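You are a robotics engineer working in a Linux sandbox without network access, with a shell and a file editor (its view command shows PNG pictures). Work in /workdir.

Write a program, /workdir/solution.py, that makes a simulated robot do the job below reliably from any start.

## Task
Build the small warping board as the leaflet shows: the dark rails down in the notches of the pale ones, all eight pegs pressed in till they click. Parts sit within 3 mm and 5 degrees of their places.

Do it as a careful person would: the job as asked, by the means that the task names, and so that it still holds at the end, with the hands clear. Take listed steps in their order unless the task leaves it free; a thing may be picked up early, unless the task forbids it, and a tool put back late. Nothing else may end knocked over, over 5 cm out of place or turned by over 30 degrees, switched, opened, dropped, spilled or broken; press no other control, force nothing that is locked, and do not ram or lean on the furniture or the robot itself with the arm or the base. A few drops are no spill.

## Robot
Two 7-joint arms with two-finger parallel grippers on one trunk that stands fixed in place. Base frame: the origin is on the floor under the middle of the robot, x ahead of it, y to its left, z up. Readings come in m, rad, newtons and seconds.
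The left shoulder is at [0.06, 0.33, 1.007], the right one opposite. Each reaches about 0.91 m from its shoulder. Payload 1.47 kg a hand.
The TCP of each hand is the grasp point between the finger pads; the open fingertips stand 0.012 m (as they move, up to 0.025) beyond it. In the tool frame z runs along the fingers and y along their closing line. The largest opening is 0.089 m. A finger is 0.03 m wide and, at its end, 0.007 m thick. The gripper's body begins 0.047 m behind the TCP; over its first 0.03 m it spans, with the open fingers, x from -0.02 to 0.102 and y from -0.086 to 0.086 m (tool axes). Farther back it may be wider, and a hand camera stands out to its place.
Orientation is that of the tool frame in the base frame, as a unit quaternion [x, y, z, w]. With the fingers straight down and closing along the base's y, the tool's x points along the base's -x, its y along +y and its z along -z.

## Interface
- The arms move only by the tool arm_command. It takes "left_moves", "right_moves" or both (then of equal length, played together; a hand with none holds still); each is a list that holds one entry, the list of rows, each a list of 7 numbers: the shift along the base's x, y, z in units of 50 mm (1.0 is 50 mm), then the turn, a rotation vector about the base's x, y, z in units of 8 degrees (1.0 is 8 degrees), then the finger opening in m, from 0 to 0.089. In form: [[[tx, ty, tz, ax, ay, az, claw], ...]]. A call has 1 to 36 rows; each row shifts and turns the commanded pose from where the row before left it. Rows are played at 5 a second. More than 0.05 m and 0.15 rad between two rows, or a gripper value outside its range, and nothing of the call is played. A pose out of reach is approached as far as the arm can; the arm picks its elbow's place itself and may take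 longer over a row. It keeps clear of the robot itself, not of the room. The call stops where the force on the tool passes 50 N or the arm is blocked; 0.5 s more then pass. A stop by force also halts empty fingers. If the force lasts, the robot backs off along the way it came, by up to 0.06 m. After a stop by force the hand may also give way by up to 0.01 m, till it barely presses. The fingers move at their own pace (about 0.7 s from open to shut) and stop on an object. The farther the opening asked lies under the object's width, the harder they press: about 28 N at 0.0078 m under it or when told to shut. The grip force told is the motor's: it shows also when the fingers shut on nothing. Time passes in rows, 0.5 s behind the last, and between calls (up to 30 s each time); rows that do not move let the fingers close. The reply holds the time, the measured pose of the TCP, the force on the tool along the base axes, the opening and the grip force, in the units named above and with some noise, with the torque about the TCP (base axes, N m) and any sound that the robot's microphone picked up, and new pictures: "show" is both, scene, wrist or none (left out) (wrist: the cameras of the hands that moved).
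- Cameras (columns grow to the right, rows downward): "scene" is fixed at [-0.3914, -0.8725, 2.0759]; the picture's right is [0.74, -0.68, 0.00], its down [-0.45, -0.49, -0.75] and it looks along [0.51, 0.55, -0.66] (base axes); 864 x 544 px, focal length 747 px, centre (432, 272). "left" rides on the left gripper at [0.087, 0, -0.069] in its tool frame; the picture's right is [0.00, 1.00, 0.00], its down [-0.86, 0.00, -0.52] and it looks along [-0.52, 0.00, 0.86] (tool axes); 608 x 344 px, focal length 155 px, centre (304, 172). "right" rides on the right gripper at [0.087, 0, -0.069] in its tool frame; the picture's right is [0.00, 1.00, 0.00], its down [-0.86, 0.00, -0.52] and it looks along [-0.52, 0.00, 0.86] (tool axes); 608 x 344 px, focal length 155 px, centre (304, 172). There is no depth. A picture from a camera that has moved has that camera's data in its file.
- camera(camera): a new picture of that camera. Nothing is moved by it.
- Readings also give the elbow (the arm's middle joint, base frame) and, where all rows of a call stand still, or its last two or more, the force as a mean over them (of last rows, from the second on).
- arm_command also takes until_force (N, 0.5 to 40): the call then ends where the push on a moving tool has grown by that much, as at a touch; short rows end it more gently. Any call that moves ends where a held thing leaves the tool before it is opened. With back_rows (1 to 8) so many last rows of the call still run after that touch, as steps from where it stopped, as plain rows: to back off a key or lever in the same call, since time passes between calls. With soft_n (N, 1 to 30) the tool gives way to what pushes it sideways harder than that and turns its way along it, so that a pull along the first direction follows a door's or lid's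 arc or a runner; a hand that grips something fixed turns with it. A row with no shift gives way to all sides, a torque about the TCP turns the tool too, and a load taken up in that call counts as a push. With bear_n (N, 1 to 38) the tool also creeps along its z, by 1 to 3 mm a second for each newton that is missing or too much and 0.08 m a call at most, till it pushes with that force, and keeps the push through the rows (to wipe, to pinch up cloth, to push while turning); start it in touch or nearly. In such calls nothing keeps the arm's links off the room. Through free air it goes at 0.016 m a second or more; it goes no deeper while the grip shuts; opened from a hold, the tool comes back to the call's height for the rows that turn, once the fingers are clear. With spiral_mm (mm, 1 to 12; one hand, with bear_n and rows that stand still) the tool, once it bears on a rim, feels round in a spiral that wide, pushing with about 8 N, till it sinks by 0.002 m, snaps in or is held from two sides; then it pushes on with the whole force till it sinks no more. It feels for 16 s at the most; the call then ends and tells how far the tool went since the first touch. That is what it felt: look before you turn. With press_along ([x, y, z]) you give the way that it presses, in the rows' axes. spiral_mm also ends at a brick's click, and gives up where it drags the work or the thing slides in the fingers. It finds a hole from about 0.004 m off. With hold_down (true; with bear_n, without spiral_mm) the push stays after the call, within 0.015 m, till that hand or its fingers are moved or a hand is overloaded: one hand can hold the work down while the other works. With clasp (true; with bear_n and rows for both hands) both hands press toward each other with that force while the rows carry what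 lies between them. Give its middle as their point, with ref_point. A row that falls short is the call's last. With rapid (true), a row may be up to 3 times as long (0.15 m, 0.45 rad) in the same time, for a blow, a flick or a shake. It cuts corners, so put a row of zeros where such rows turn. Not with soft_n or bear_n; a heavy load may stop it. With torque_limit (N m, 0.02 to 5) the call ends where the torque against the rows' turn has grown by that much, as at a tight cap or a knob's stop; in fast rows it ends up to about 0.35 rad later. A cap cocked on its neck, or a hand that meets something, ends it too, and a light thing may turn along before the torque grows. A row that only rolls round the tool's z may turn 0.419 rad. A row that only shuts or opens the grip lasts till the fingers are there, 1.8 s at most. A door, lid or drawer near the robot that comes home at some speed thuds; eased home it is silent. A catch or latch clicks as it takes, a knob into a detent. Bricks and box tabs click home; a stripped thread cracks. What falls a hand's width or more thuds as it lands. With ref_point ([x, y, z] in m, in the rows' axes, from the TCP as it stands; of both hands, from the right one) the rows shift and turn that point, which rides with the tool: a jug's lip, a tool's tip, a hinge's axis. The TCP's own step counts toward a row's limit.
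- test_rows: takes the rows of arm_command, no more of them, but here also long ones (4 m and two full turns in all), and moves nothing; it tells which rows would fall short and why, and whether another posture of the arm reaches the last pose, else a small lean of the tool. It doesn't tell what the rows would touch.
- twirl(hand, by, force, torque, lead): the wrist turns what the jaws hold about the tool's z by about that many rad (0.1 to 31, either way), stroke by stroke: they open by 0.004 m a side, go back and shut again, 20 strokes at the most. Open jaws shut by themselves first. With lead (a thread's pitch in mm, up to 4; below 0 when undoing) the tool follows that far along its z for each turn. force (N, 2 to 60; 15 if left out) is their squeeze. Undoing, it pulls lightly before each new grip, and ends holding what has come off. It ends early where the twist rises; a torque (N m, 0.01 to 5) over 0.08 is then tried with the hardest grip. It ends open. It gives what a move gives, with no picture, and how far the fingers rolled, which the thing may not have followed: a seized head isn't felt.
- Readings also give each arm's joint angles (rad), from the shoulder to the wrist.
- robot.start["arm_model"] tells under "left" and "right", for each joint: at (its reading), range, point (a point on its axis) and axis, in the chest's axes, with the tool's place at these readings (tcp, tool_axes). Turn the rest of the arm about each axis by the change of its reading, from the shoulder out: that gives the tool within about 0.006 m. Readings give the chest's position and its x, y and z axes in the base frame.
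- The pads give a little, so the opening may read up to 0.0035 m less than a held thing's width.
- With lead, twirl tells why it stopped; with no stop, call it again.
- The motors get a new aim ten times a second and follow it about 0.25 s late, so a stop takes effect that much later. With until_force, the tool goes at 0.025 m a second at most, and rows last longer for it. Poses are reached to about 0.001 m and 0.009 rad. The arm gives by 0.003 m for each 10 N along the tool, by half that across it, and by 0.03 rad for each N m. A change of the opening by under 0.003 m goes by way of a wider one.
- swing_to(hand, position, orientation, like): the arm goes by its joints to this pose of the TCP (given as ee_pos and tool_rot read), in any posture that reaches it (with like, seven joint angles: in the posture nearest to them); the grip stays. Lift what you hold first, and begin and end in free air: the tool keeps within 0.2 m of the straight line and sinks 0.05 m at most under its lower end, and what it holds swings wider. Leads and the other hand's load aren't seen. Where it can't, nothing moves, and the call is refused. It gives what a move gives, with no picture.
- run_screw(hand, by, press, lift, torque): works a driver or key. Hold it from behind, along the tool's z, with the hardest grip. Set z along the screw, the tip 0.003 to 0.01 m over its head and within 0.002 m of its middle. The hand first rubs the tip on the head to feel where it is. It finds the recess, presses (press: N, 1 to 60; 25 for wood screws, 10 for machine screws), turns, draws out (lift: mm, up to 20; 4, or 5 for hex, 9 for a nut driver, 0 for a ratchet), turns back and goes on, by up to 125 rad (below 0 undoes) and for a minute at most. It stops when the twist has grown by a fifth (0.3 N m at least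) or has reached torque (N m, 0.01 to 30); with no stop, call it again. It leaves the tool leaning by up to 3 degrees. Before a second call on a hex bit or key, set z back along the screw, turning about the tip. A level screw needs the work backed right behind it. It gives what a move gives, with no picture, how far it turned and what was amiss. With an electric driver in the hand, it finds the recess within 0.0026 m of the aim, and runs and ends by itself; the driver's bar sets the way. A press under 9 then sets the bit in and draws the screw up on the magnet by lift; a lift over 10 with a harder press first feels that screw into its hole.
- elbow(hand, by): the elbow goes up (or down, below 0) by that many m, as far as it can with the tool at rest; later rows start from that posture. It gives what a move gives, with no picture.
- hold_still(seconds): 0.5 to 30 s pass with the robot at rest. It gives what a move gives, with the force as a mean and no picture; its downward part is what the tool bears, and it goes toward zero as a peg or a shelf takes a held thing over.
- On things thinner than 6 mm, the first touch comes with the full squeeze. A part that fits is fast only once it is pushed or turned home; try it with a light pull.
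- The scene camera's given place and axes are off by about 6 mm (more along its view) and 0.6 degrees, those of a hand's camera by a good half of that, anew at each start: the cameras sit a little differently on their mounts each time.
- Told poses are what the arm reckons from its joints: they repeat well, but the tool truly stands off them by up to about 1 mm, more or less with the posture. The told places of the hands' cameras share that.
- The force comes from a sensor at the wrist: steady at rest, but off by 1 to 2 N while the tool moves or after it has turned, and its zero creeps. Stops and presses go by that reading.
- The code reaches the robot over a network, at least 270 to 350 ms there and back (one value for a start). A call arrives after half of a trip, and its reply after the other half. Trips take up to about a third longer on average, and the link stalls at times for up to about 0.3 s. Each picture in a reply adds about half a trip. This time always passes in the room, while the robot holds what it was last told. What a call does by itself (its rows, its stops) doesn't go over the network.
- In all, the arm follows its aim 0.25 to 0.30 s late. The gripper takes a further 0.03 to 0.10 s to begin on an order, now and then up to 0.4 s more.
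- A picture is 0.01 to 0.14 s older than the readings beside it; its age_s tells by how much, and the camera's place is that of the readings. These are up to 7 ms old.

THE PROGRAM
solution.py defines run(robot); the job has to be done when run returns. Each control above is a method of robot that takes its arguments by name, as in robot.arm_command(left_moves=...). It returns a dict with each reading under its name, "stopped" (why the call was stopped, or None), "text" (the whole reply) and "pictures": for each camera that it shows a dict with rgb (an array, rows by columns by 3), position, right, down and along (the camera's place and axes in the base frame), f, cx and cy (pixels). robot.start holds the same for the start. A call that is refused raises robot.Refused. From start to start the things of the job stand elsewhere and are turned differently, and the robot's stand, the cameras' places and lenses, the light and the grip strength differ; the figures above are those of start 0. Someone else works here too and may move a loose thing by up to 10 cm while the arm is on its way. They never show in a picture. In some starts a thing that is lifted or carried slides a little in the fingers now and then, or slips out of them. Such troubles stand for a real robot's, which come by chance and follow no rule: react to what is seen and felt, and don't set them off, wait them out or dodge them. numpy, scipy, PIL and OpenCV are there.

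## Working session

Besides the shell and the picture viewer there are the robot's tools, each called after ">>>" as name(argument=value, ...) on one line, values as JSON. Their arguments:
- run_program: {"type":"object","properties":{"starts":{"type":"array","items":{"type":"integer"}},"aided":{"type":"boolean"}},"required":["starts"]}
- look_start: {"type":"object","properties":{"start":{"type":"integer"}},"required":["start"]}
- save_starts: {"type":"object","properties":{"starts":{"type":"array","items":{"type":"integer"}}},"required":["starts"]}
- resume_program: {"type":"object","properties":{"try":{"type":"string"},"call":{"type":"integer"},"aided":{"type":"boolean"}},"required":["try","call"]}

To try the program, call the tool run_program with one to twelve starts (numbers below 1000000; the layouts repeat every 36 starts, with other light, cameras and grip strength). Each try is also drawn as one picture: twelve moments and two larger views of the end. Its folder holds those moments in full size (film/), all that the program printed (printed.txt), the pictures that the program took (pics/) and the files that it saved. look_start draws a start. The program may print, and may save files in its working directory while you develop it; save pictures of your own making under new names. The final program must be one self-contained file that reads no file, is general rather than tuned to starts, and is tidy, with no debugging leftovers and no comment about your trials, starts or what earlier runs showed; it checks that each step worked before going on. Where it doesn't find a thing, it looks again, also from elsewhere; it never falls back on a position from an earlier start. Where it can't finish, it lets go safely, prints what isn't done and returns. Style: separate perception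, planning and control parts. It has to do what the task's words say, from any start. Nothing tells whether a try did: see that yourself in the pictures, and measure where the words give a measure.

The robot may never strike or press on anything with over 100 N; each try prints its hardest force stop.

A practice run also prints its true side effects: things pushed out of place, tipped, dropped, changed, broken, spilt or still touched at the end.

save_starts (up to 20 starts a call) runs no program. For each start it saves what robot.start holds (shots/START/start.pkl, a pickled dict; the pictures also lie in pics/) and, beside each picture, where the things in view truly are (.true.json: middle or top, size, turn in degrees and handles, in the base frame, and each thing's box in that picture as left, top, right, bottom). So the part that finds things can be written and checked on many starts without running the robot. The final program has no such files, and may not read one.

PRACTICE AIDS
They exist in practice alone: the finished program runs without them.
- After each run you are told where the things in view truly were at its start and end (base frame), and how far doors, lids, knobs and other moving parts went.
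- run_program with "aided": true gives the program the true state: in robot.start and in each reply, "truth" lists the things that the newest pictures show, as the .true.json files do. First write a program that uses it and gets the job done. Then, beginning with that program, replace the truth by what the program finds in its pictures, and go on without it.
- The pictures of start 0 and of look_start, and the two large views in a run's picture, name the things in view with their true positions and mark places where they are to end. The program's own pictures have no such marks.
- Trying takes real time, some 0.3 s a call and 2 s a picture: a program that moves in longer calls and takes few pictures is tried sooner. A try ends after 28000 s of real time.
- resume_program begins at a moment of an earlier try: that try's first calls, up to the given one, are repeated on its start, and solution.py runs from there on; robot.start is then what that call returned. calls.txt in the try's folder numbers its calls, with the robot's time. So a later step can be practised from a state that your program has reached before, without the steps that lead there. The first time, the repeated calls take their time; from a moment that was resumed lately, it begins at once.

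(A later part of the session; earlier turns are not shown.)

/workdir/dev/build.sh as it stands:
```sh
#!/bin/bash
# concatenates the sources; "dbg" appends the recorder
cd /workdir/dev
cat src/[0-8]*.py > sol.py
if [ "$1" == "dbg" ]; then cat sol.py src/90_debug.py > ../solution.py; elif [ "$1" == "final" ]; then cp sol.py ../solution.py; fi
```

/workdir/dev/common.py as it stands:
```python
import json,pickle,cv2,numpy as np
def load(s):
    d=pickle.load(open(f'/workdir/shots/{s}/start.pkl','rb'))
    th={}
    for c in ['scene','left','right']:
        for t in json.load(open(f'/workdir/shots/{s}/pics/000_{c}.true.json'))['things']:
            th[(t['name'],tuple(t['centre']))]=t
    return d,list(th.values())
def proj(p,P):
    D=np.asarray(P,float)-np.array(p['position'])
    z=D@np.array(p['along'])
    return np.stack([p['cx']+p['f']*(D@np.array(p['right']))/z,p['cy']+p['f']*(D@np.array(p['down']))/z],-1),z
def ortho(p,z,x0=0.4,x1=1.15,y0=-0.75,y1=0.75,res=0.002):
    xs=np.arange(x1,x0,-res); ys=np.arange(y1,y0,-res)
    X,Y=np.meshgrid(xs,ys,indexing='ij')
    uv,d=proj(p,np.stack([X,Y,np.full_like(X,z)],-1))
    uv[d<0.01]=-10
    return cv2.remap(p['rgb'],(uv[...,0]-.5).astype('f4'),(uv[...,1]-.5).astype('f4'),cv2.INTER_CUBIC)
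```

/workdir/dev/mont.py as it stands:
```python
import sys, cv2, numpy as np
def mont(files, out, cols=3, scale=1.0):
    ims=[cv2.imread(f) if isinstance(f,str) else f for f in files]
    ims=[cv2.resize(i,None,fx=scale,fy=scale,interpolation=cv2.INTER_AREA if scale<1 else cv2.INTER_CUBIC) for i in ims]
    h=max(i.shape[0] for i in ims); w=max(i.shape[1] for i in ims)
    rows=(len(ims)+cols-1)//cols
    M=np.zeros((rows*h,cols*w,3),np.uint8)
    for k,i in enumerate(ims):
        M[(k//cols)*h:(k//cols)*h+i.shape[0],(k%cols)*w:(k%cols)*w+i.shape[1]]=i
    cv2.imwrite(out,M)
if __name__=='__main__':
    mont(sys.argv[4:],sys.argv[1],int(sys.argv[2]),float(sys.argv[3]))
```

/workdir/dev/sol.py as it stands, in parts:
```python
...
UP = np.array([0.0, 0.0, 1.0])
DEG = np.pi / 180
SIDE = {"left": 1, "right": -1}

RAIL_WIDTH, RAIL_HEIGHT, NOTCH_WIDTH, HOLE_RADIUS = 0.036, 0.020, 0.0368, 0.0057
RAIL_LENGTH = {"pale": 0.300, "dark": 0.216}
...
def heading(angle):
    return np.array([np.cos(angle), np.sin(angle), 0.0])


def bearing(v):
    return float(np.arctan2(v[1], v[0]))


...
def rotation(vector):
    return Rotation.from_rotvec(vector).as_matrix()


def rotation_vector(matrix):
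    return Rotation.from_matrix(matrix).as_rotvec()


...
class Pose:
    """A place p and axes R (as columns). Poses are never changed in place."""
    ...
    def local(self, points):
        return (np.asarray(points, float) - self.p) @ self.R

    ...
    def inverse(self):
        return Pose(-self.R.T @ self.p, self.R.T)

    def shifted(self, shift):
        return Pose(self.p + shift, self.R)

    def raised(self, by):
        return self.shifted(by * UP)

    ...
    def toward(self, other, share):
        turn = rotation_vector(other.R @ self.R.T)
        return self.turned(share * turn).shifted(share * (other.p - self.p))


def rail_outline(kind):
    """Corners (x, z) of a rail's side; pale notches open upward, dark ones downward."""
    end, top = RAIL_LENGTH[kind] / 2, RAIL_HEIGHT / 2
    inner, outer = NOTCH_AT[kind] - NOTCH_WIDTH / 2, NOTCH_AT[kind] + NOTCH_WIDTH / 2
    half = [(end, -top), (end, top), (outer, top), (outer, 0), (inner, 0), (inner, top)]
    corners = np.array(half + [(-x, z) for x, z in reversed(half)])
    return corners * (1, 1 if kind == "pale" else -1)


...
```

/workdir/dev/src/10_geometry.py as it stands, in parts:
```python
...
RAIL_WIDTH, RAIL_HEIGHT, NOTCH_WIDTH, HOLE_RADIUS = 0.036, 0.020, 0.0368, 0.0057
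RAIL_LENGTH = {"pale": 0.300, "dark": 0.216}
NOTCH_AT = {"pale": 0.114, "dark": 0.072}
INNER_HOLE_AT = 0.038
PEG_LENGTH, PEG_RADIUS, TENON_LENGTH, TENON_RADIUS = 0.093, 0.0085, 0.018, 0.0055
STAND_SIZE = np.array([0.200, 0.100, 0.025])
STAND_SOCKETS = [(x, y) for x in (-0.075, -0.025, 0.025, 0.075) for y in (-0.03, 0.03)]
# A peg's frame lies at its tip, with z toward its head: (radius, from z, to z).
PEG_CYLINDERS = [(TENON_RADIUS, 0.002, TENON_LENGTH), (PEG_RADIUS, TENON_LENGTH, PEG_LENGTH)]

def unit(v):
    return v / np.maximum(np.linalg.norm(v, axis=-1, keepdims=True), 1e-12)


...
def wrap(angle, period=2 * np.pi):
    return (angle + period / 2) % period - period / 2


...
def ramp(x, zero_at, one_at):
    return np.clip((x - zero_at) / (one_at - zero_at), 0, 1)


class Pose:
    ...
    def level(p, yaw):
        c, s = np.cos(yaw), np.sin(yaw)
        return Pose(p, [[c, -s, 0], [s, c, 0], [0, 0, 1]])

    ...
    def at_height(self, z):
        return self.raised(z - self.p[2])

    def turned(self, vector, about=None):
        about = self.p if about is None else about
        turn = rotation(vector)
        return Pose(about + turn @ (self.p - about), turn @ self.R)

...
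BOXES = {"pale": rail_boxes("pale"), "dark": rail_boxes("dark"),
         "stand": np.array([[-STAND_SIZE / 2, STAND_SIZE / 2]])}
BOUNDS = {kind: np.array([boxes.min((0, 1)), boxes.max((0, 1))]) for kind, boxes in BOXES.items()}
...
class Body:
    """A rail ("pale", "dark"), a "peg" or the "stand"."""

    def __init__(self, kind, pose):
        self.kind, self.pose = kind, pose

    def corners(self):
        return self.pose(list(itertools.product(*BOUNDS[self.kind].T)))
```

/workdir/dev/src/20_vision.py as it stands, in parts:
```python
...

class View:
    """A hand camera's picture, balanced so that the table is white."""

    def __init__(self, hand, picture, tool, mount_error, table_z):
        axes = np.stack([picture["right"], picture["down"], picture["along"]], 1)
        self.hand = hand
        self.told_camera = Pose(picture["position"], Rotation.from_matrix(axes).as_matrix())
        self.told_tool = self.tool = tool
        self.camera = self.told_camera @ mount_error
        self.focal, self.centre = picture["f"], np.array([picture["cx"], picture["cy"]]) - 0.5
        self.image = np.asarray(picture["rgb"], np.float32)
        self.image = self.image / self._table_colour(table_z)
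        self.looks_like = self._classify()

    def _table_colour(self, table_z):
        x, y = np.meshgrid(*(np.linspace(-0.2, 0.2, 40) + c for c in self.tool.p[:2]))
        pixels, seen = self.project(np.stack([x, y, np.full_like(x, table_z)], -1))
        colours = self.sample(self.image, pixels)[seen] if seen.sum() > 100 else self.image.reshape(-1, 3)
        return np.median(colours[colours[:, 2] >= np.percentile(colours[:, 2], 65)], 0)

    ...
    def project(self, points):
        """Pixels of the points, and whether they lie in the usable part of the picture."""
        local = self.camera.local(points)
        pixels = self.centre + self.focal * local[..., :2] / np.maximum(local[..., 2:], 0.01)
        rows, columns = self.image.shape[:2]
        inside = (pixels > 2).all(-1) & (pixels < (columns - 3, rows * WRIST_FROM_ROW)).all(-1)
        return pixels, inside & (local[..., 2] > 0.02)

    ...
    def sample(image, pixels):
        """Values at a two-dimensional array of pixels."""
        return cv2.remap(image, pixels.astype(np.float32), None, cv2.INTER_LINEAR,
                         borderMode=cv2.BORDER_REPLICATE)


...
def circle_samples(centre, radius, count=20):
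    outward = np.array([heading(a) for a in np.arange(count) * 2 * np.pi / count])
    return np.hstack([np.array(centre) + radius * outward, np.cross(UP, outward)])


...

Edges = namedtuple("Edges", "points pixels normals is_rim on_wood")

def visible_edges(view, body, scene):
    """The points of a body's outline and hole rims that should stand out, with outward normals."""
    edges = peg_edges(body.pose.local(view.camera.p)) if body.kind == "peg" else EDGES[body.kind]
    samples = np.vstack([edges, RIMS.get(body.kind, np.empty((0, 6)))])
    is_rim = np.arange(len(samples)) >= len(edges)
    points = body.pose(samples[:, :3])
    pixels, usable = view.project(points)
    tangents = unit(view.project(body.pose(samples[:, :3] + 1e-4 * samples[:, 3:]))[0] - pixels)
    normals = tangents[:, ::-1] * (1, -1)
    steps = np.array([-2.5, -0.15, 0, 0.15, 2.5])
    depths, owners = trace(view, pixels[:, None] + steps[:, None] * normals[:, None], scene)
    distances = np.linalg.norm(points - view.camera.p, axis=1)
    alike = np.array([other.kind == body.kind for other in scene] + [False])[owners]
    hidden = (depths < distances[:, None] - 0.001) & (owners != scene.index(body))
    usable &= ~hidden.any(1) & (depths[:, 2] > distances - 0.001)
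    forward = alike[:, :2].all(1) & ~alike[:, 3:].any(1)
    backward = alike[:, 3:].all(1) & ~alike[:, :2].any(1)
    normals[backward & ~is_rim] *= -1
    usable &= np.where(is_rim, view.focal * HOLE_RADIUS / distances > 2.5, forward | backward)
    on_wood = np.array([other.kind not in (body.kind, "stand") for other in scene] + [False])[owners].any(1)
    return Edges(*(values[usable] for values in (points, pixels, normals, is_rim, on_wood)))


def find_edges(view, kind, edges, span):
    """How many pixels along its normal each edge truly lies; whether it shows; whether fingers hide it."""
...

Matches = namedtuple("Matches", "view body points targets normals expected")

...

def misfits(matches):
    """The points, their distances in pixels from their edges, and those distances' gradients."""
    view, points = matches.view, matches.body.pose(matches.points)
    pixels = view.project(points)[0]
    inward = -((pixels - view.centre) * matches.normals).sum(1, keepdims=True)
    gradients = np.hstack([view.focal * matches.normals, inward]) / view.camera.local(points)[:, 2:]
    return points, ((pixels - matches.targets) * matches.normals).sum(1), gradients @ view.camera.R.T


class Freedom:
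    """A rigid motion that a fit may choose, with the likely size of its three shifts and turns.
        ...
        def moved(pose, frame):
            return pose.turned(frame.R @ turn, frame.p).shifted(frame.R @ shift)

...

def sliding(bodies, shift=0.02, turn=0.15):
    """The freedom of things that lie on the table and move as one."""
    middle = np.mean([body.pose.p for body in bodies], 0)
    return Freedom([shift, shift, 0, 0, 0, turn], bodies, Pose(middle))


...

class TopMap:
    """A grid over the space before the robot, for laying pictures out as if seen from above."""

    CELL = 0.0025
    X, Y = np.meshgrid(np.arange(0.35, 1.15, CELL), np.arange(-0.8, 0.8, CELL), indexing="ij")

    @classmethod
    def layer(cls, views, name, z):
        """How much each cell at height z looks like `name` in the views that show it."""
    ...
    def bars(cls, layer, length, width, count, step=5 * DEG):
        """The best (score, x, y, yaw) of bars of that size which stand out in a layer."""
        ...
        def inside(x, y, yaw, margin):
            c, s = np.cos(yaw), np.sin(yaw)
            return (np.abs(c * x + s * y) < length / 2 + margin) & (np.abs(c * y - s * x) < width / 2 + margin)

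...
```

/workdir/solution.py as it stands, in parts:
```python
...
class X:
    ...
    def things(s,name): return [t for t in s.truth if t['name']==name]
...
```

```bash
cd /workdir/dev; cat > src/50_control.py <<'E'
# =============================================================================
# Control: moving one arm
# =============================================================================

FAST, STEADY, SLOW = 0.04, 0.025, 0.005  # metres per row
MAX_ROWS, ROW_SHIFT, ROW_TURN = 36, 0.05, 8 * DEG


class Setback(Exception):
    """A step did not go as planned; the job has to take stock before it goes on."""


class Arm:
    """Moves one hand to poses and keeps its newest readings."""

    def __init__(self, robot, hand):
        self.robot, self.hand = robot, hand
        self.reply = robot.start
        self.error = Pose()
        self.opening = WIDEST_OPENING
        self._aim = self.told

    @property
    def told(self):
        turn = Rotation.from_quat(self.reply[f"{self.hand}_tool_rot"])
        return Pose(self.reply[f"{self.hand}_ee_pos"], turn.as_matrix())

    @property
    def pose(self):
        """The tool's pose, corrected by what the hand's camera last showed."""
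        return Pose(self.told.p + self.error.p, self.error.R @ self.told.R)

    @property
    def gap(self):
        return self.reply[f"{self.hand}_finger_gap"]

    @property
    def force(self):
        return np.array(self.reply.get(f"{self.hand}_mean force", self.reply[f"{self.hand}_force"]))

    @property
    def clicked(self):
        return any(word in str(self.reply.get("heard")) for word in ("snap", "click"))

    def correct(self, told, seen):
        self.error = Pose(seen.p - told.p, seen.R @ told.R.T)

    def _rest(self, count):
        return [[0.0] * 6 + [self.opening]] * count

    def _rows_to(self, goal, pace):
        goal = Pose(goal.p - self.error.p, self.error.R.T @ goal.R)
        shift, turn = goal.p - self._aim.p, rotation_vector(goal.R @ self._aim.R.T)
        count = int(max(np.linalg.norm(shift) / pace, np.linalg.norm(turn) / min(0.14, 5 * pace))) + 1
        self._aim = goal
        row = np.concatenate([shift / ROW_SHIFT, turn / ROW_TURN]) / count
        return [row.tolist() + [self.opening]] * count

    def _play(self, rows, show="none", **options):
        """Plays rows, and tells why they were stopped, if they were."""
        for first in range(0, len(rows), MAX_ROWS):
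            self.reply = self.robot.arm_command(
                **{f"{self.hand}_moves": [rows[first:first + MAX_ROWS]]}, **options,
                show=show if first + MAX_ROWS >= len(rows) else "none")
            if self.reply["stopped"]:
                self._aim = self.told
                break
        return self.reply["stopped"]

    def move(self, *goals, pace=FAST, rest=1, show="none"):
        """Goes through free air along the goals, pausing at each corner."""
        for way in (goals, goals[-1:]):
            rows = [row for goal in way for row in self._rows_to(goal, pace) + self._rest(1)]
            stopped = self._play(rows + self._rest(rest - 1), show)
            if stopped:
                raise Setback(f"the {self.hand} arm was {stopped}")
            miss = self._aim.inverse() @ self.told
            if np.linalg.norm(miss.p) < 0.0025 and np.linalg.norm(rotation_vector(miss.R)) < 0.02:
                self._aim = self._aim.toward(self.told, 0.3)
                return
            self._aim = self.told
        raise Setback(f"the {self.hand} arm does not reach its goal")

    def settle(self, goal, points, tolerance, tries=10):
        """Comes down on the goal afresh until the points (tool frame) are that near their places."""
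        for attempt in range(tries):
            miss = self.pose(points) - goal(points)
            level_miss = np.linalg.norm(miss[:, :2], axis=1).max()
            if level_miss < tolerance * (1 + attempt / tries) and np.abs(miss[:, 2]).max() < 0.0008:
                return
            self.move(goal.shifted(0.002 * UP + 0.0007 * heading(2.4 * attempt)), goal)

    def feel(self, goal, force, pace=SLOW):
        """Goes toward the goal, and tells whether it met that much force on the way."""
        return bool(self._play(self._rows_to(goal, pace) + self._rest(1), until_force=force))

    def push(self, *goals, pace=SLOW):
        """Aims at goals beyond a contact, so that the arm's spring presses."""
        self._play([row for goal in goals for row in self._rows_to(goal, pace)] + self._rest(2))

    def set_opening(self, opening):
        if opening != self.opening:
            self.opening = opening
            self._play(self._rest(1))

    def picture(self):
        if self.hand not in self.reply.get("pictures", {}):
            self._play(self._rest(2), show="wrist")
        return self.reply["pictures"].pop(self.hand)


E
python3 - <<'E'
s=open('/workdir/dev/src/10_geometry.py').read()
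s=s.replace('SIDE = {"left": 1, "right": -1}\n','SIDE = {"left": 1, "right": -1}\nWIDEST_OPENING = 0.089\n')
s=s.replace('''def rail_outline(kind):''','''def tool_pose(p, yaw, lean=0.0):
    """A hand that points down, with its camera toward yaw and its fingers leaning that way."""
    x = np.cos(lean) * heading(yaw) + np.sin(lean) * UP
    z = np.sin(lean) * heading(yaw) - np.cos(lean) * UP
    return Pose(p, np.stack([x, heading(yaw - np.pi / 2), z], 1))


def rail_outline(kind):''')
open('/workdir/dev/src/10_geometry.py','w').write(s)
E
./build.sh; cat > x4.py <<'E'
import pickle
def run(robot):
    L,R=Arm(robot,'left'),Arm(robot,'right'); log=[]
    T=robot.start['truth']
    for a in (L,R):
        s=SIDE[a.hand]; a.move(tool_pose((0.45,s*0.25,1.05),np.pi))
        sg=-np.sign(a.reply[a.hand+'_joint angles'][6])*(-s)
        a.move(tool_pose((0.45,s*0.25,1.05),sg*np.pi/2),tool_pose((0.45,s*0.25,1.05),0))
    def shot(tag):
        L._play(L._rest(1)); p=R.picture(); log.append((tag,p,L.told.p,L.told.R,L.gap,R.reply['truth']))
    R.move(tool_pose((0.55,-0.17,0.86),np.pi/2,60*DEG),tool_pose((0.55,-0.10,0.85),np.pi/2,90*DEG))
    for op in (0.055,0.034,0.0):
        L.move(tool_pose((0.55,-0.03,0.88),0),rest=3); L.set_opening(op); shot(op)
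    pegs=[t for t in T if t['name']=='board peg']; pegs.sort(key=lambda t:t['centre'][0]+t['centre'][1]); p=np.array(pegs[0]['centre'])
    L.set_opening(0.034); g=tool_pose((p[0],p[1],0.83),0)
    L.move(g.raised(.07),g); L.set_opening(0.0); L.move(g.raised(0.03),pace=SLOW)
    L.move(tool_pose((0.55,0.0,0.96),0),tool_pose((0.55,-0.10,0.97),0),rest=3); shot('peg')
    log.append(('own',L.picture(),L.told.p,L.told.R,L.gap,None))
    L.move(tool_pose((0.55,0.0,0.96),0),g.raised(0.03)); L.feel(g,5); L.set_opening(.034); L.move(g.raised(.07))
    # drag test on the far pale rail
    pale=[t for t in T if 'pale' in t['name']]; pale.sort(key=lambda t:-t['centre'][0]); c=np.array(pale[0]['centre'])
    R.move(tool_pose((0.55,-0.2,0.9),np.pi/2,60*DEG),tool_pose((0.45,-0.3,1.05),0))
    L.set_opening(0.0)
    yaw=bearing(c-[0.06,0.33,0]); t=tool_pose((0,0,0),yaw,45*DEG); t=t.shifted(c+[0,0,0.01]-t([-0.012,0,0.024]))
    L.move(t.raised(.12),t.raised(.02)); print(L.feel(t.raised(-.01),3),L.pose.p-t.p,L.force)
    t=L.pose.raised(-0.004); L.push(t); print(L.force)
    L.push(t.shifted([-0.05,0,0])); print(L.force,L.pose.p-t.p)
    L.move(L.pose.raised(.05),show='wrist'); print([(t['centre'],t['yaw']) for t in L.reply['truth'] if 'pale' in t['name']])
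    pickle.dump(log,open('log.pkl','wb'))
E
cat sol.py x4.py > ../solution.py
```

```text
(no output)
```

>>> run_program(starts=[18], aided=true)

```text
start 18: the program ran to its end; ended at 80 s after 36 calls; force stops 0; side effects: none; picture: runs/007_start18/film.png
truly, at the start (base frame, m): long pale rail middle [0.579, 0.008, 0.75], turned -87.0 degrees; long pale rail middle [0.738, 0.095, 0.75], turned 93.0 degrees; short dark rail middle [0.667, -0.239, 0.75], turned 13.0 degrees; short dark rail middle [0.705, -0.372, 0.75], turned 12.0 degrees; board peg middle [0.557, 0.41, 0.793], turned 175.0 degrees; board peg middle [0.553, 0.36, 0.793], turned 175.0 degrees; board peg middle [0.55, 0.31, 0.793], turned 175.0 degrees; board peg middle [0.546, 0.26, 0.793], turned 175.0 degrees; board peg middle [0.617, 0.405, 0.793], turned 175.0 degrees; board peg middle [0.613, 0.355, 0.793], turned 175.0 degrees; board peg middle [0.609, 0.305, 0.793], turned 175.0 degrees; board peg middle [0.605, 0.255, 0.793], turned 175.0 degrees; peg stand middle [0.581, 0.333, 0.752], turned -95.0 degrees
truly, at the end (base frame, m): long pale rail middle [0.579, 0.008, 0.75], turned -87.0 degrees; long pale rail middle [0.692, 0.094, 0.75], turned 96.0 degrees; short dark rail middle [0.667, -0.239, 0.75], turned 13.0 degrees; short dark rail middle [0.705, -0.372, 0.75], turned 12.0 degrees; board peg middle [0.557, 0.41, 0.793], turned 175.0 degrees; board peg middle [0.553, 0.36, 0.793], turned 175.0 degrees; board peg middle [0.549, 0.31, 0.793], turned 175.0 degrees; board peg middle [0.546, 0.259, 0.793], turned 175.0 degrees; board peg middle [0.617, 0.405, 0.793], turned 175.0 degrees; board peg middle [0.613, 0.355, 0.793], turned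 175.0 degrees; board peg middle [0.609, 0.305, 0.793], turned 175.0 degrees; board peg middle [0.605, 0.255, 0.793], turned 175.0 degrees; leaflet middle [0.926, 0.164, 0.873], turned -91.0 degrees; peg stand middle [0.581, 0.332, 0.752], turned -95.0 degrees
True [ 1.73473672e-05 -7.88740874e-05  1.94415588e-03] [-0.2 -0.2  0.6]
[-2.23  0.73  4.93]
[0.95 0.33 4.37] [-0.0475 -0.0004  0.004 ]
[([0.579, 0.008, 0.75], -87.0), ([0.692, 0.094, 0.75], 96.0)]
```

```bash
cd /workdir/dev; cat > t_fing.py <<'E'
from t_cal import *
L=pickle.load(open('../runs/007_start18/log.pkl','rb'))
err=Pose(np.array([1.65,2.96,-0.58])/1000,rotation(np.array([2.39,-2.67,-3.85])/1000))
ims=[]
for tag,p,tp,tR,gap,tr in L[:4]:
    v=View('right',p,Pose(),err,0.74); T=Pose(tp,tR)
    if tag=='peg':
        res=.0001; Y,Z=np.meshgrid(np.arange(-.02,.02,res),np.arange(.045,.095,res)); y0,z0=-.02,.045; st=.005
    else:
        res=.00025; Y,Z=np.meshgrid(np.arange(-.01,.09,res),np.arange(-.09,.035,res)); y0,z0=-.01,-.09; st=.01
    uv,_=v.project(T(np.stack([0*Y,Y,Z],-1)))
    im=cv2.remap(p['rgb'],uv.astype('f4'),None,cv2.INTER_CUBIC)[...,::-1]; im=(255*(im/255)**.6).astype('u1').copy()
    for k in range(-20,20):
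        cv2.putText(im,f'{k*st*1000:.0f}',(int((k*st-y0)/res)-6,12),0,.35,(255,0,0),1);cv2.putText(im,f'{k*st*1000:.0f}',(2,int((k*st-z0)/res)+4),0,.35,(255,0,0),1)
        for j in range(-20,20): cv2.circle(im,(round((k*st-y0)/res),round((j*st-z0)/res)),1,(0,255,0),-1)
    ims.append(im); print(tag,gap,T.local(v.camera.p))
mont(ims,'a.png',4)
E
python3 t_fing.py
```

```text
0.055 0.0547 [ 0.    0.14 -0.05]
0.034 0.034 [ 0.    0.14 -0.05]
0.0 0.0 [ 0.    0.14 -0.05]
peg 0.0167 [0.   0.07 0.04]
```

View /workdir/dev/a.png

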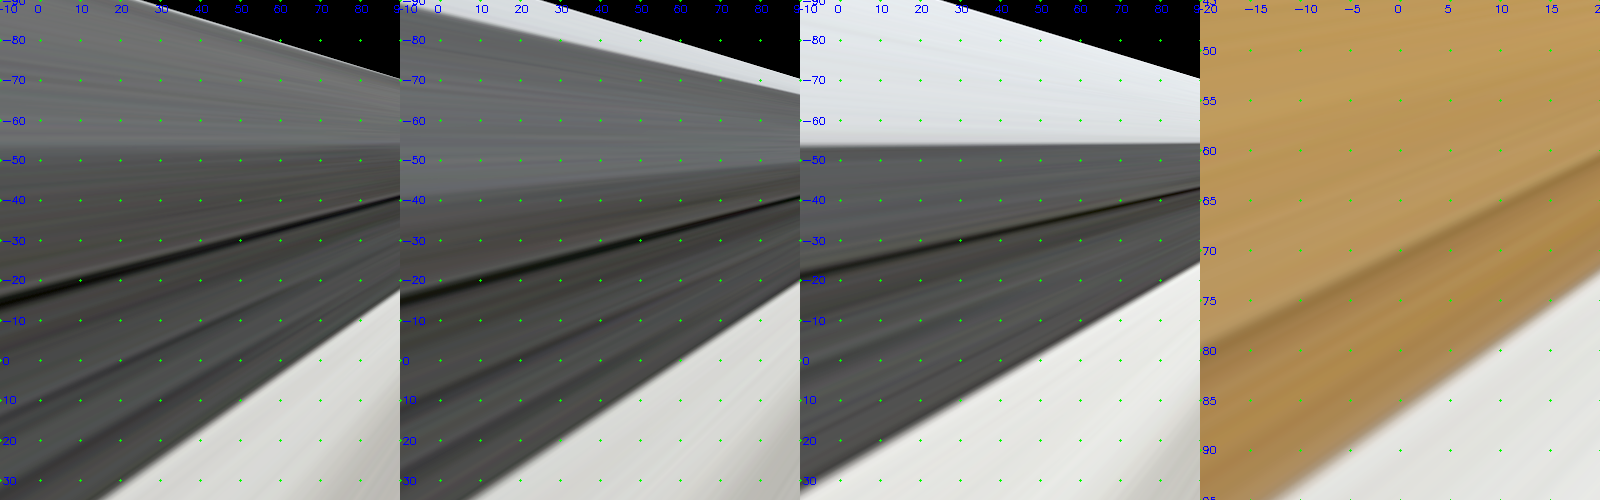

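```bash
cd /workdir/dev; sed -i 's/tool_pose((0.55,-0.03,0.88),0)/tool_pose((0.55,-0.03,0.88),np.pi\/2)/; s/tool_pose((0.55,-0.10,0.97),0),rest=3/tool_pose((0.55,-0.10,1.0),np.pi\/2),rest=3/' x4.py; sed -i '/# drag test/,/show=.wrist.); print/d' x4.py; cat sol.py x4.py > ../solution.py; sed -i 's/007_/008_/' t_fing.py
```

```text
(no output)
```

>>> run_program(starts=[18], aided=true)

```text
start 18: the program ran to its end; ended at 67 s after 29 calls; force stops 0; side effects: none; picture: runs/008_start18/film.png
truly, at the start (base frame, m): long pale rail middle [0.579, 0.008, 0.75], turned -87.0 degrees; long pale rail middle [0.738, 0.095, 0.75], turned 93.0 degrees; short dark rail middle [0.667, -0.239, 0.75], turned 13.0 degrees; short dark rail middle [0.705, -0.372, 0.75], turned 12.0 degrees; board peg middle [0.557, 0.41, 0.793], turned 175.0 degrees; board peg middle [0.553, 0.36, 0.793], turned 175.0 degrees; board peg middle [0.55, 0.31, 0.793], turned 175.0 degrees; board peg middle [0.546, 0.26, 0.793], turned 175.0 degrees; board peg middle [0.617, 0.405, 0.793], turned 175.0 degrees; board peg middle [0.613, 0.355, 0.793], turned 175.0 degrees; board peg middle [0.609, 0.305, 0.793], turned 175.0 degrees; board peg middle [0.605, 0.255, 0.793], turned 175.0 degrees; peg stand middle [0.581, 0.333, 0.752], turned -95.0 degrees
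truly, at the end (base frame, m): long pale rail middle [0.579, 0.008, 0.75], turned -87.0 degrees; long pale rail middle [0.738, 0.095, 0.75], turned 93.0 degrees; short dark rail middle [0.667, -0.239, 0.75], turned 13.0 degrees; short dark rail middle [0.705, -0.372, 0.75], turned 12.0 degrees; board peg middle [0.557, 0.41, 0.793], turned 175.0 degrees; board peg middle [0.553, 0.36, 0.793], turned 175.0 degrees; board peg middle [0.55, 0.31, 0.793], turned 175.0 degrees; board peg middle [0.546, 0.26, 0.793], turned 175.0 degrees; board peg middle [0.617, 0.405, 0.793], turned 175.0 degrees; board peg middle [0.613, 0.355, 0.793], turned 175.0 degrees; board peg middle [0.609, 0.305, 0.793], turned 175.0 degrees; board peg middle [0.605, 0.255, 0.793], turned 175.0 degrees; peg stand middle [0.581, 0.333, 0.752], turned -95.0 degrees; leaflet middle [0.926, 0.164, 0.873], turned -91.0 degrees
```

```bash
cd /workdir/dev; python3 t_fing.py
```

```text
0.055 0.0547 [-0.14  0.   -0.05]
0.034 0.034 [-0.14  0.   -0.05]
0.0 0.0 [-0.14  0.   -0.05]
peg 0.0167 [-0.07  0.    0.07]
```

View /workdir/dev/a.png

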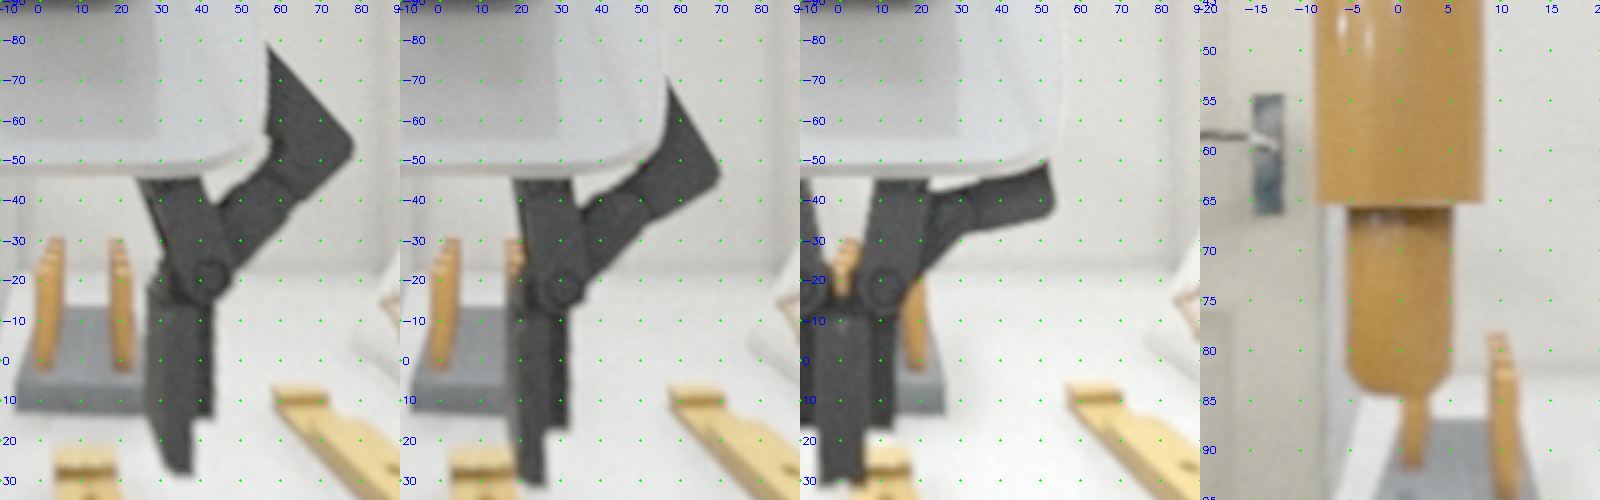

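```bash
cd /workdir/dev; python3 - <<'E'
s=open('src/10_geometry.py').read()
s=s.replace("0.093, 0.0085, 0.018, 0.0055","0.093, 0.0085, 0.018, 0.0053")
s=s.replace("PEG_CYLINDERS = [(TENON_RADIUS, 0.002, TENON_LENGTH)","PEG_CYLINDERS = [(TENON_RADIUS, 0.0025, TENON_LENGTH)")
s=s.replace('''    """A rail ("pale", "dark"), a "peg" or the "stand"."""

    def __init__(self, kind, pose):
        self.kind, self.pose = kind, pose
''','''    """A rail ("pale", "dark"), the "stand", or a "peg", which may stand in one of those."""

    def __init__(self, kind, pose, holder=None):
        self.kind, self.pose, self.holder = kind, pose, holder
''')
open('src/10_geometry.py','w').write(s)
s=open('src/20_vision.py').read()
s=s.replace('''class View:
''','''Calibration = namedtuple("Calibration", "mount zoom shift", defaults=(Pose(), 1.0, np.zeros(2)))


class View:
''')
s=s.replace("def __init__(self, hand, picture, tool, mount_error, table_z):","def __init__(self, hand, picture, tool, calibration, table_z):")
s=s.replace('''        self.camera = self.told_camera @ mount_error
        self.focal, self.centre = picture["f"], np.array([picture["cx"], picture["cy"]]) - 0.5
''','''        self.told_focal, self.told_centre = picture["f"], np.array([picture["cx"], picture["cy"]]) - 0.5
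        self.camera = self.told_camera @ calibration.mount
        self.focal, self.centre = self.told_focal * calibration.zoom, self.told_centre + calibration.shift
''')
s=s.replace('''    def _table_colour(''','''    def calibration(self):
        """How the camera differs from its told data, as far as fits have found out."""
        told_mount = self.told_tool.inverse() @ self.told_camera
        return Calibration((self.tool @ told_mount).inverse() @ self.camera,
                           self.focal / self.told_focal, self.centre - self.told_centre)

    def _table_colour(''')
s=s.replace('"points pixels normals is_rim on_wood"','"points pixels normals is_rim crosswise on_wood"')
s=s.replace("(points, pixels, normals, is_rim, on_wood)))","(points, pixels, normals, is_rim, crosswise, on_wood)))")
s=s.replace("    on_wood = np.array(","    crosswise = np.abs(samples[:, 5 if body.kind == \"peg\" else 3]) < 0.7\n    on_wood = np.array(")
a=s.index('Matches = namedtuple'); b=s.index('def misfits')
s=s[:a]+'''Matches = namedtuple("Matches", "view body points targets normals found crosswise")


def match_edges(view, body, scene, span):
    """Pairs points on the body (in its own frame) with the pixels where their edges show."""
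    edges = visible_edges(view, body, scene)
    if len(edges.points) < 8:
        return None
    offsets, found, covered = find_edges(view, body.kind, edges, span)
    columns = (body.pose.local(edges.points), edges.pixels + offsets[:, None] * edges.normals,
               edges.normals, found, edges.crosswise)
    return Matches(view, body, *(values[~covered] for values in columns))


'''+s[b:]
a=s.index('def sliding('); b=s.index('class TopMap')
s=s[:a]+'''class LensFreedom(Freedom):
    """The freedom of a camera's focal length and picture centre."""

    def __init__(self, views):
        super().__init__([0.004, 0.3, 0.3, 0, 0, 0], views=views)

    def jacobian(self, matches, points, gradients):
        result = np.zeros((len(points), 6))
        if matches.view in self.views:
            result[:, 0] = ((matches.targets - matches.view.centre) * matches.normals).sum(1)
            result[:, 1:3] = matches.normals
        return result * self.spread

    def apply(self, step):
        self.used += step
        for view in self.views:
            view.focal *= 1 + step[0] * self.spread[0]
            view.centre = view.centre + (step * self.spread)[1:3]


def sliding(bodies, shift=0.005, turn=0.05):
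    """The freedom of things that lie on the table and move as one with the first."""
    return Freedom([shift, shift, 0, 0, 0, turn], bodies, Pose(bodies[0].pose.p))


def tumbling(body):
    """The freedom of a thing that may lie in any way."""
    return Freedom([0.01] * 3 + [0.15] * 3, [body], Pose(body.corners().mean(0)))


def arm_play(view, held=()):
    """The freedom of a hand to stand slightly off the pose that its arm tells."""
    return Freedom([0.0004] * 3 + [0.001] * 3, held, view.camera, [view])


class Agreement:
    """How well a body's edges lie on those in the pictures."""

    def __init__(self, matched):
        nothing = [np.zeros(0, bool)]
        good = np.concatenate([m.found & (np.abs(misfits(m)[1]) < 0.8) for m in matched] + nothing)
        crosswise = np.concatenate([m.crosswise for m in matched] + nothing)
        self.expected, self.count = len(good), int(good.sum())
        self.share = self.count / max(self.expected, 1)
        if crosswise.sum() >= 10:  # only ends and holes show a shift along the body's length
            self.share = min(self.share, 1.3 * good[crosswise].mean())


def fit(views, bodies, scene, freedoms, spans=(6, 3, 2)):
    """Uses the freedoms to lay the bodies' edges on those in the views; gives each one's agreement."""
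    for span in spans:
        matched = [m for view in views for body in bodies if (m := match_edges(view, body, scene, span))]
        for tolerance in (span / 2, span / 3, span / 5) if freedoms else ():
            normal = np.eye(6 * len(freedoms))
            pull = np.concatenate([freedom.used for freedom in freedoms])
            for matches in matched:
                points, errors, gradients = misfits(matches)
                jacobian = np.hstack([f.jacobian(matches, points, gradients) for f in freedoms])
                weighted = jacobian.T * 3 * matches.found / (1 + (errors / tolerance) ** 2)
                normal += weighted @ jacobian
                pull += weighted @ errors
            for freedom, step in zip(freedoms, -np.linalg.solve(normal, pull).reshape(-1, 6)):
                freedom.apply(step)
    return {body: Agreement([m for m in matched if m.body is body]) for body in bodies}


'''+s[b:]
open('src/20_vision.py','w').write(s)
E
cat > src/30_bench.py <<'E'
Load = namedtuple("Load", "hand body pose")  # a held body and its pose in the tool's frame
Area = namedtuple("Area", "pose half_size")  # a rectangle on the table
CONFIRMED = 0.45  # share of a body's edges that have to agree with a picture


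class Bench:
    """What is known of the table and the things on it."""

    def __init__(self):
        self.calibration = {hand: Calibration() for hand in SIDE}
        self.table_z = 0.75
        self.table_limits = None
        self.leaflet = None
        self.stand = None
        self.rails, self.pegs = [], []
        self.load = None

    @property
    def bodies(self):
        return self.rails + self.pegs + ([self.stand] if self.stand else [])

    @property
    def resting(self):
        return [body for body in self.bodies if not self.holds(body)]

    @property
    def rail_z(self):
        return self.table_z + RAIL_HEIGHT / 2

    def holds(self, body):
        return self.load is not None and self.load.body is body

    def of_kind(self, kind):
        return [body for body in self.bodies if body.kind == kind]

    def with_pegs(self, body):
        return [body] + [peg for peg in self.pegs if peg.holder is body]

    def lies_flat(self, rail):
        return not self.holds(rail) and rail.pose.R[2, 2] > 0.9999 and abs(rail.pose.p[2] - self.rail_z) < 1e-4

    def lay_flat(self, rail):
        rail.pose = Pose.level(rail.pose.p, rail.pose.yaw).at_height(self.rail_z)

    def relocate(self, body, pose):
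        motion = pose @ body.pose.inverse()
        for part in self.with_pegs(body):
            part.pose = motion @ part.pose

    def view(self, hand, picture, tool):
        return View(hand, picture, tool, self.calibration[hand], self.table_z)

    # ---- first acquaintance -------------------------------------------------

    def discover(self, views):
        """Finds the table, the rails and the stand with its pegs; tells whether all were there."""
        def overlap(z):
            return float((TopMap.layer(views, "pale", z) > 0.7).sum())

        self.table_z = max(np.arange(0.70, 0.83, 0.01), key=overlap) - 0.015
        self.rails, self.pegs, self.stand = [], [], None
        for kind in ("pale", "pale", "dark", "dark"):
            pose = self._search_rail(views, kind, self.bodies)
            if pose is None:
                return False
            self.rails.append(Body(kind, pose))
        self.table_z = float(np.median([rail.pose.p[2] for rail in self.rails])) - RAIL_HEIGHT / 2
        for rail in self.rails:
            self.lay_flat(rail)
        self.stand = Body("stand", Pose())
        self.pegs = [Body("peg", Pose((x, y, STAND_SIZE[2] / 2 - TENON_LENGTH)), self.stand)
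                     for x, y in STAND_SOCKETS]
        return self._search_stand(views)

    def calibrate(self, views):
        """Finds the cameras' errors and the table's height; tells whether all views agree."""
        everything = Freedom([0, 0, 0.01, 0, 0, 0], self.bodies, Pose())
        freedoms = [everything, *(sliding([rail]) for rail in self.rails), *map(arm_play, views)]
        for hand in SIDE:
            own = [view for view in views if view.hand == hand]
            freedoms += [Freedom([0.003] * 3 + [0.006] * 3, views=own, mount=True), LensFreedom(own)]
        fit(views, self.rails, self.bodies, freedoms, (9, 4, 2, 2))
        self.table_z = self.rails[0].pose.p[2] - RAIL_HEIGHT / 2
        self.calibration.update({view.hand: view.calibration() for view in views})
        checks = [fit([view], self.rails, self.bodies, [], (2,)).values() for view in views]
        return all(sum(a.count for a in check) > 0.6 * sum(a.expected for a in check) for check in checks)

    def measure_surroundings(self, views):
        """Finds the usable part of the table, and the leaflet by its print."""
        corners = np.vstack([body.corners() for body in self.bodies])
        low, high = corners.min(0), corners.max(0)
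        xs, ys = TopMap.X[:, 0], TopMap.Y[0]
        known = [self._hidden_cells(view) for view in views]
        top = np.all([(TopMap.layer([view], "table", self.table_z) > 0.3) | hidden
                      for view, hidden in zip(views, known)], 0)
        off_table = top[:, (ys > low[1]) & (ys < high[1])].mean(1) < 0.6
        near = xs[off_table & (xs < low[0] + 0.03)].max(initial=xs[0])
        off_table = top[(xs > near + 0.01) & (xs < near + 0.08)].mean(0) < 0.5
        right = ys[off_table & (ys < low[1] + 0.03)].max(initial=low[1] - 0.1)
        self.table_limits = np.array([(near, right), (max(high[0], near + 0.35), high[1] + 0.02)])

        view, hidden = max(zip(views, known), key=lambda pair: pair[0].camera.p[1])
        printed = (TopMap.layer([view], "wood", self.table_z) > 0.7) & ~hidden
        printed &= (TopMap.X > near + 0.15) & (TopMap.Y > right + 0.05) & (TopMap.Y < high[1] + 0.15)
        printed = cv2.morphologyEx(printed.astype(np.uint8), cv2.MORPH_OPEN, np.ones((3, 3))) > 0
        if printed.any():
            front = TopMap.X[printed].min()
            span = TopMap.Y[printed & (TopMap.X < front + 0.08)]
            self.leaflet = Area(Pose((front + 0.065, (span.min() + span.max()) / 2, self.table_z)),
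                                np.array([0.1, np.ptp(span) / 2 + 0.03]))

    def _hidden_cells(self, view):
        """The cells of the table that the view does not show, or only beside or behind known things."""
        covered = np.zeros(view.image.shape[:2], np.uint8)
        for body in self.bodies:
            cv2.fillConvexPoly(covered, cv2.convexHull(view.project(body.corners())[0].astype(np.int32)), 1)
        pixels, seen = view.project(np.stack([TopMap.X, TopMap.Y, np.full_like(TopMap.X, self.table_z)], -1))
        return ~seen | (view.sample(cv2.dilate(covered, np.ones((7, 7))), pixels) > 0)

    # ---- keeping track ------------------------------------------------------

    def track(self, views):
        """Refines the poses of all things in the views; gives each body's agreement."""
        before = {body: body.pose for body in self.resting}
        roots = [body for body in self.resting if body.holder is None]
        freedoms = [sliding(self.with_pegs(body)) if body is self.stand or self.lies_flat(body)
                    else tumbling(body) for body in roots]
        bodies, carrier = self.resting, None
        for view in views:
            if self.load and self.load.hand == view.hand:
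                carrier = view
                self._search_load(view)
                bodies = self.bodies
                freedoms += [arm_play(view, [self.load.body]), self._play_in_fingers(view)]
            else:
                freedoms.append(arm_play(view))
        agreement = fit(views, bodies, self.bodies, freedoms)
        for root in roots:
            group = self.with_pegs(root)
            if not any(agreement[body].share > CONFIRMED and agreement[body].count > 20 for body in group):
                self.relocate(root, before[root])
        if carrier and agreement[self.load.body].share > CONFIRMED:
            self.load = self.load._replace(pose=carrier.tool.inverse() @ self.load.body.pose)
        return agreement

    def missing(self, agreement):
        """The resting things that should show plainly and do not."""
        return [body for body in self.resting
                if agreement[body].expected >= (25 if body.kind == "peg" else 50) and agreement[body].share < 0.3]

    def _play_in_fingers(self, view):
        return Freedom([0.004, 0.0003, 0.004, 0.004, 0.05, 0.004], [self.load.body], view.tool)

    def _search_load(self, view):
        """Puts the held body where it fits the view best, in case it slid in the fingers."""
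        body, best = self.load.body, (-1, None)
        expected = view.tool @ self.load.pose
        lengthwise = expected.R[:, 2 if body.kind == "peg" else 0]
        slides = sorted(itertools.product(range(-3, 4), range(2), range(-2, 3)), key=np.linalg.norm)
        for along, down, tip in slides:
            body.pose = expected.turned(0.12 * tip * view.tool.R[:, 1], view.tool([0, 0, 0.012]))
            body.pose = body.pose.shifted(0.007 * along * lengthwise + 0.006 * down * view.tool.R[:, 2])
            result = fit([view], [body], self.bodies, [self._play_in_fingers(view)], (9, 4, 2))[body]
            score = result.share * min(result.count / 12, 1) - 0.03 * np.linalg.norm((along, down, tip))
            if score > best[0]:
                best = (score, body.pose)
            if score > 0.65:
                break
        body.pose = best[1]

    def search(self, views, lost):
        """Looks for rails or the stand anywhere on the table; gives those that are still lost."""
        lost = list(lost)
        for rail in [body for body in lost if body in self.rails]:
            pose = self._search_rail(views, rail.kind, [body for body in self.bodies if body not in lost])
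            if pose is not None:
                if pose.R[:, 0] @ rail.pose.R[:, 0] < 0:
                    pose = pose @ Pose.level((0, 0, 0), np.pi)
                self.relocate(rail, pose)
                if rail.corners()[:, 2].max() < self.table_z + RAIL_HEIGHT + 0.006:
                    self.lay_flat(rail)
                lost.remove(rail)
        if self.stand in lost and self._search_stand(views):
            lost.remove(self.stand)
        return lost

    def _search_rail(self, views, kind, known):
        """The pose of the best-fitting rail of that kind which is none of the known ones."""
        twins = [body for body in known if body.kind == kind]
        layer = TopMap.layer(views, kind, self.table_z + 0.015)
        best = (CONFIRMED, None)
        for score, x, y, yaw in TopMap.bars(layer, RAIL_LENGTH[kind], RAIL_WIDTH, 4):
            rail = Body(kind, Pose.level((x, y, self.rail_z), yaw))
            if score > 0.3 and not any(np.linalg.norm(rail.pose.p - twin.pose.p) < 0.025 for twin in twins):
                fit(views, [rail], known + [rail], [sliding([rail], 0.02, 0.1)], (8, 4))
                result = fit(views, [rail], known + [rail], [tumbling(rail)])[rail]
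                if result.share > best[0] and result.count > 60:
                    best = (result.share, rail.pose)
        return best[1]

    def _search_stand(self, views):
        top = self.table_z + STAND_SIZE[2]
        layer = np.minimum(TopMap.layer(views, "stand", top) + TopMap.layer(views, "peg", top), 1)
        group, old = self.with_pegs(self.stand), self.stand.pose
        for _, x, y, yaw in TopMap.bars(layer, *STAND_SIZE[:2], 4):
            yaw = old.yaw + wrap(yaw - old.yaw, np.pi)
            self.relocate(self.stand, Pose.level((x, y, top - STAND_SIZE[2] / 2), yaw))
            results = fit(views, group, self.bodies, [sliding(group, 0.02, 0.1)], (8, 5, 3, 2)).values()
            if sum(a.count for a in results) > max(CONFIRMED * sum(a.expected for a in results), 40):
                return True
        self.relocate(self.stand, old)
        return False


E
cat > src/40_plan.py <<'E'
# =============================================================================
# Planning: reach, clearance, the board's site, and the next step
# =============================================================================

FINGER_TIP = 0.0245  # how far the fingertips stand beyond the TCP
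PAD_MIDDLE = np.array([0, 0, 0.006])
RAIL_OPENING, PEG_OPENING = 0.052, 0.031
PEG_GRIP_HEIGHT = 0.075
PEG_LEANS = np.array([15, 25, 35, 45]) * DEG
BOARD_HALF_SIZE = np.array([RAIL_LENGTH["pale"], RAIL_LENGTH["dark"]]) / 2

RailMove = namedtuple("RailMove", "rail hand grip target joins")  # grip: the tool in the rail's frame
RailDrag = namedtuple("RailDrag", "rail hand touch shift")  # touch: the tool in the rail's frame
PegMove = namedtuple("PegMove", "peg hand lean hole")
Hole = namedtuple("Hole", "rail x")


class Reach:
    """Where the arms can bring their tools."""

    def __init__(self, start):
        model = start["arm_model"]
        self.shoulder = {hand: np.add(start["chest position"], model[hand]["point"][0]) for hand in SIDE}
        joints = np.array(model["right"]["point"])
        self.length = np.linalg.norm(joints[3] - joints[0]) + np.linalg.norm(joints[4] - joints[3])
        wrist_to_tool = np.array(model["right"]["tcp"]) - joints[5]
        self.wrist_back = abs(wrist_to_tool @ model["right"]["axis"][6])
        self.wrist_aside = np.sqrt(wrist_to_tool @ wrist_to_tool - self.wrist_back ** 2)

    def radius(self, hand, points):
        return np.linalg.norm((points - self.shoulder[hand])[..., :2], axis=-1)

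    def outward(self, hand, point):
        return bearing(point - self.shoulder[hand])

    def slack(self, hand, tool):
        """How much farther the arm could stretch; below zero if it cannot take the pose."""
        if abs(wrap(tool_yaw(tool) - self.outward(hand, tool.p))) > 125 * DEG:
            return -1.0
        line = tool.p - self.wrist_back * tool.R[:, 2] - self.shoulder[hand]
        across = np.linalg.norm(line @ tool.R[:, :2])
        return self.length - 0.008 - np.hypot(line @ tool.R[:, 2], across - self.wrist_aside)


def tool_yaw(tool):
    return wrap(bearing(tool.R[:, 1]) + np.pi / 2)


def hand_boxes(opening):
    """The fingers, knuckles, body, camera and wrist as boxes in the tool's frame."""
    half = opening / 2
    finger = np.array([[(-0.015, half, -0.012), (0.015, half + 0.007, FINGER_TIP)],
                       [(-0.012, half, -0.012), (0.012, half + 0.014, 0.015)],
                       [(-0.017, half, -0.030), (0.017, half + 0.023, -0.012)],
                       [(-0.017, half, -0.075), (0.017, half + 0.053, -0.030)]])
    rest = [[(-0.022, -0.052, -0.077), (0.040, 0.052, -0.045)],
            [(0.060, -0.022, -0.130), (0.125, 0.022, -0.047)],
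            [(-0.045, -0.055, -0.190), (0.075, 0.055, -0.077)],
            [(-0.135, -0.100, -0.310), (0.060, 0.100, -0.190)]]
    return np.concatenate([finger, finger * (1, -1, 1), rest])


def box_distance(points, boxes):
    """The least distance between any point and any box; below zero inside."""
    excess = np.abs(points[:, None] - boxes.mean(1)) - np.abs(boxes[:, 1] - boxes[:, 0]) / 2
    distances = np.linalg.norm(np.maximum(excess, 0), axis=-1) + np.minimum(excess.max(-1), 0)
    return distances.min(initial=1.0)


def lattice(low, high, spacing):
    axes = [np.linspace(a, b, int(np.ceil((b - a) / spacing)) + 1) for a, b in zip(low, high)]
    return np.stack(np.meshgrid(*axes), -1).reshape(-1, len(axes))


CLOUDS = {kind: lattice(*BOUNDS[kind], 0.0101) for kind in BOXES}
CLOUDS["peg"] = np.vstack([circle_samples(z * UP, PEG_RADIUS, 8)[:, :3] for z in np.linspace(0, PEG_LENGTH, 10)])


class Space:
    """The obstacles on the table, as points."""

    def __init__(self, bench, without=()):
        self.table_z = bench.table_z
        clouds = [body.pose(CLOUDS[body.kind]) for body in bench.resting if body not in without]
        if bench.leaflet:
            depth, width = bench.leaflet.half_size
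            y, z = lattice((-width, 0), (width, 0.28), 0.015).T
            clouds.append(bench.leaflet.pose(np.stack([0.65 * z - depth, y, z], 1)))
        self.points = np.vstack(clouds + [np.empty((0, 3))])

    def _clearance(self, pose, boxes):
        points = pose.local(self.points)
        near = ((points > boxes.min((0, 1)) - 0.03) & (points < boxes.max((0, 1)) + 0.03)).all(1)
        return min(box_distance(points[near], boxes), 0.03)

    def hand_clearance(self, tool, opening):
        return self._clearance(tool, hand_boxes(opening))

    def body_clearance(self, kind, pose):
        return self._clearance(pose, BOUNDS[kind][None])


def footprint(kind, pose):
    if kind == "peg":
        axis = pose.R[:, 2] * PEG_LENGTH / 2
        return Area(Pose.level(pose.p + axis, bearing(axis)), np.array([np.hypot(*axis[:2]), 0]) + PEG_RADIUS)
    return Area(Pose.level(pose.p, pose.yaw), BOUNDS[kind][1, :2])


def gap_between(a, b):
    """The gap between two areas along the side that parts them best; below zero if they overlap."""
    axes = np.hstack([a.pose.R[:2, :2], b.pose.R[:2, :2]])
    extents = np.concatenate([a.half_size, b.half_size]) @ np.abs(axes.T @ axes)
    return (np.abs((a.pose.p - b.pose.p)[:2] @ axes) - extents).max()


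def slots(site, kind):
    """The two places of that kind of rail in a board whose middle is the site."""
    if kind == "pale":
        return [site @ Pose((0, sign * NOTCH_AT["dark"], 0)) for sign in (1, -1)]
    return [site @ Pose.level((sign * NOTCH_AT["pale"], 0, 0), np.pi / 2) for sign in (1, -1)]


def reversed_rail(pose):
    return pose @ Pose.level((0, 0, 0), np.pi)


def joints(kind, pose):
    return pose([(-NOTCH_AT[kind], 0, 0), (NOTCH_AT[kind], 0, 0)])


def offset_from(rail, slot):
    """How far the rail's joints are from their places in a slot, whichever way round it lies."""
    own, wanted = joints(rail.kind, rail.pose), joints(rail.kind, slot)
    return min(np.linalg.norm(own - ends, axis=1).max() for ends in (wanted, wanted[::-1]))


def hole_mouth(hole):
    return hole.rail.pose((hole.x, 0, RAIL_HEIGHT / 2))


def peg_tool(tip, yaw, lean):
    """The tool that holds an upright peg whose tip is at that point."""
    tool = tool_pose(tip + PEG_GRIP_HEIGHT * UP, yaw, lean)
    return tool.shifted(-tool.R @ PAD_MIDDLE)


class Planner:
    """Chooses the next step from the state of the bench, and the ways to carry it out."""

    def __init__(self, bench, reach):
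        self.bench, self.reach = bench, reach

    # ---- ways through the air -----------------------------------------------

    def route(self, hand, start, goal, opening):
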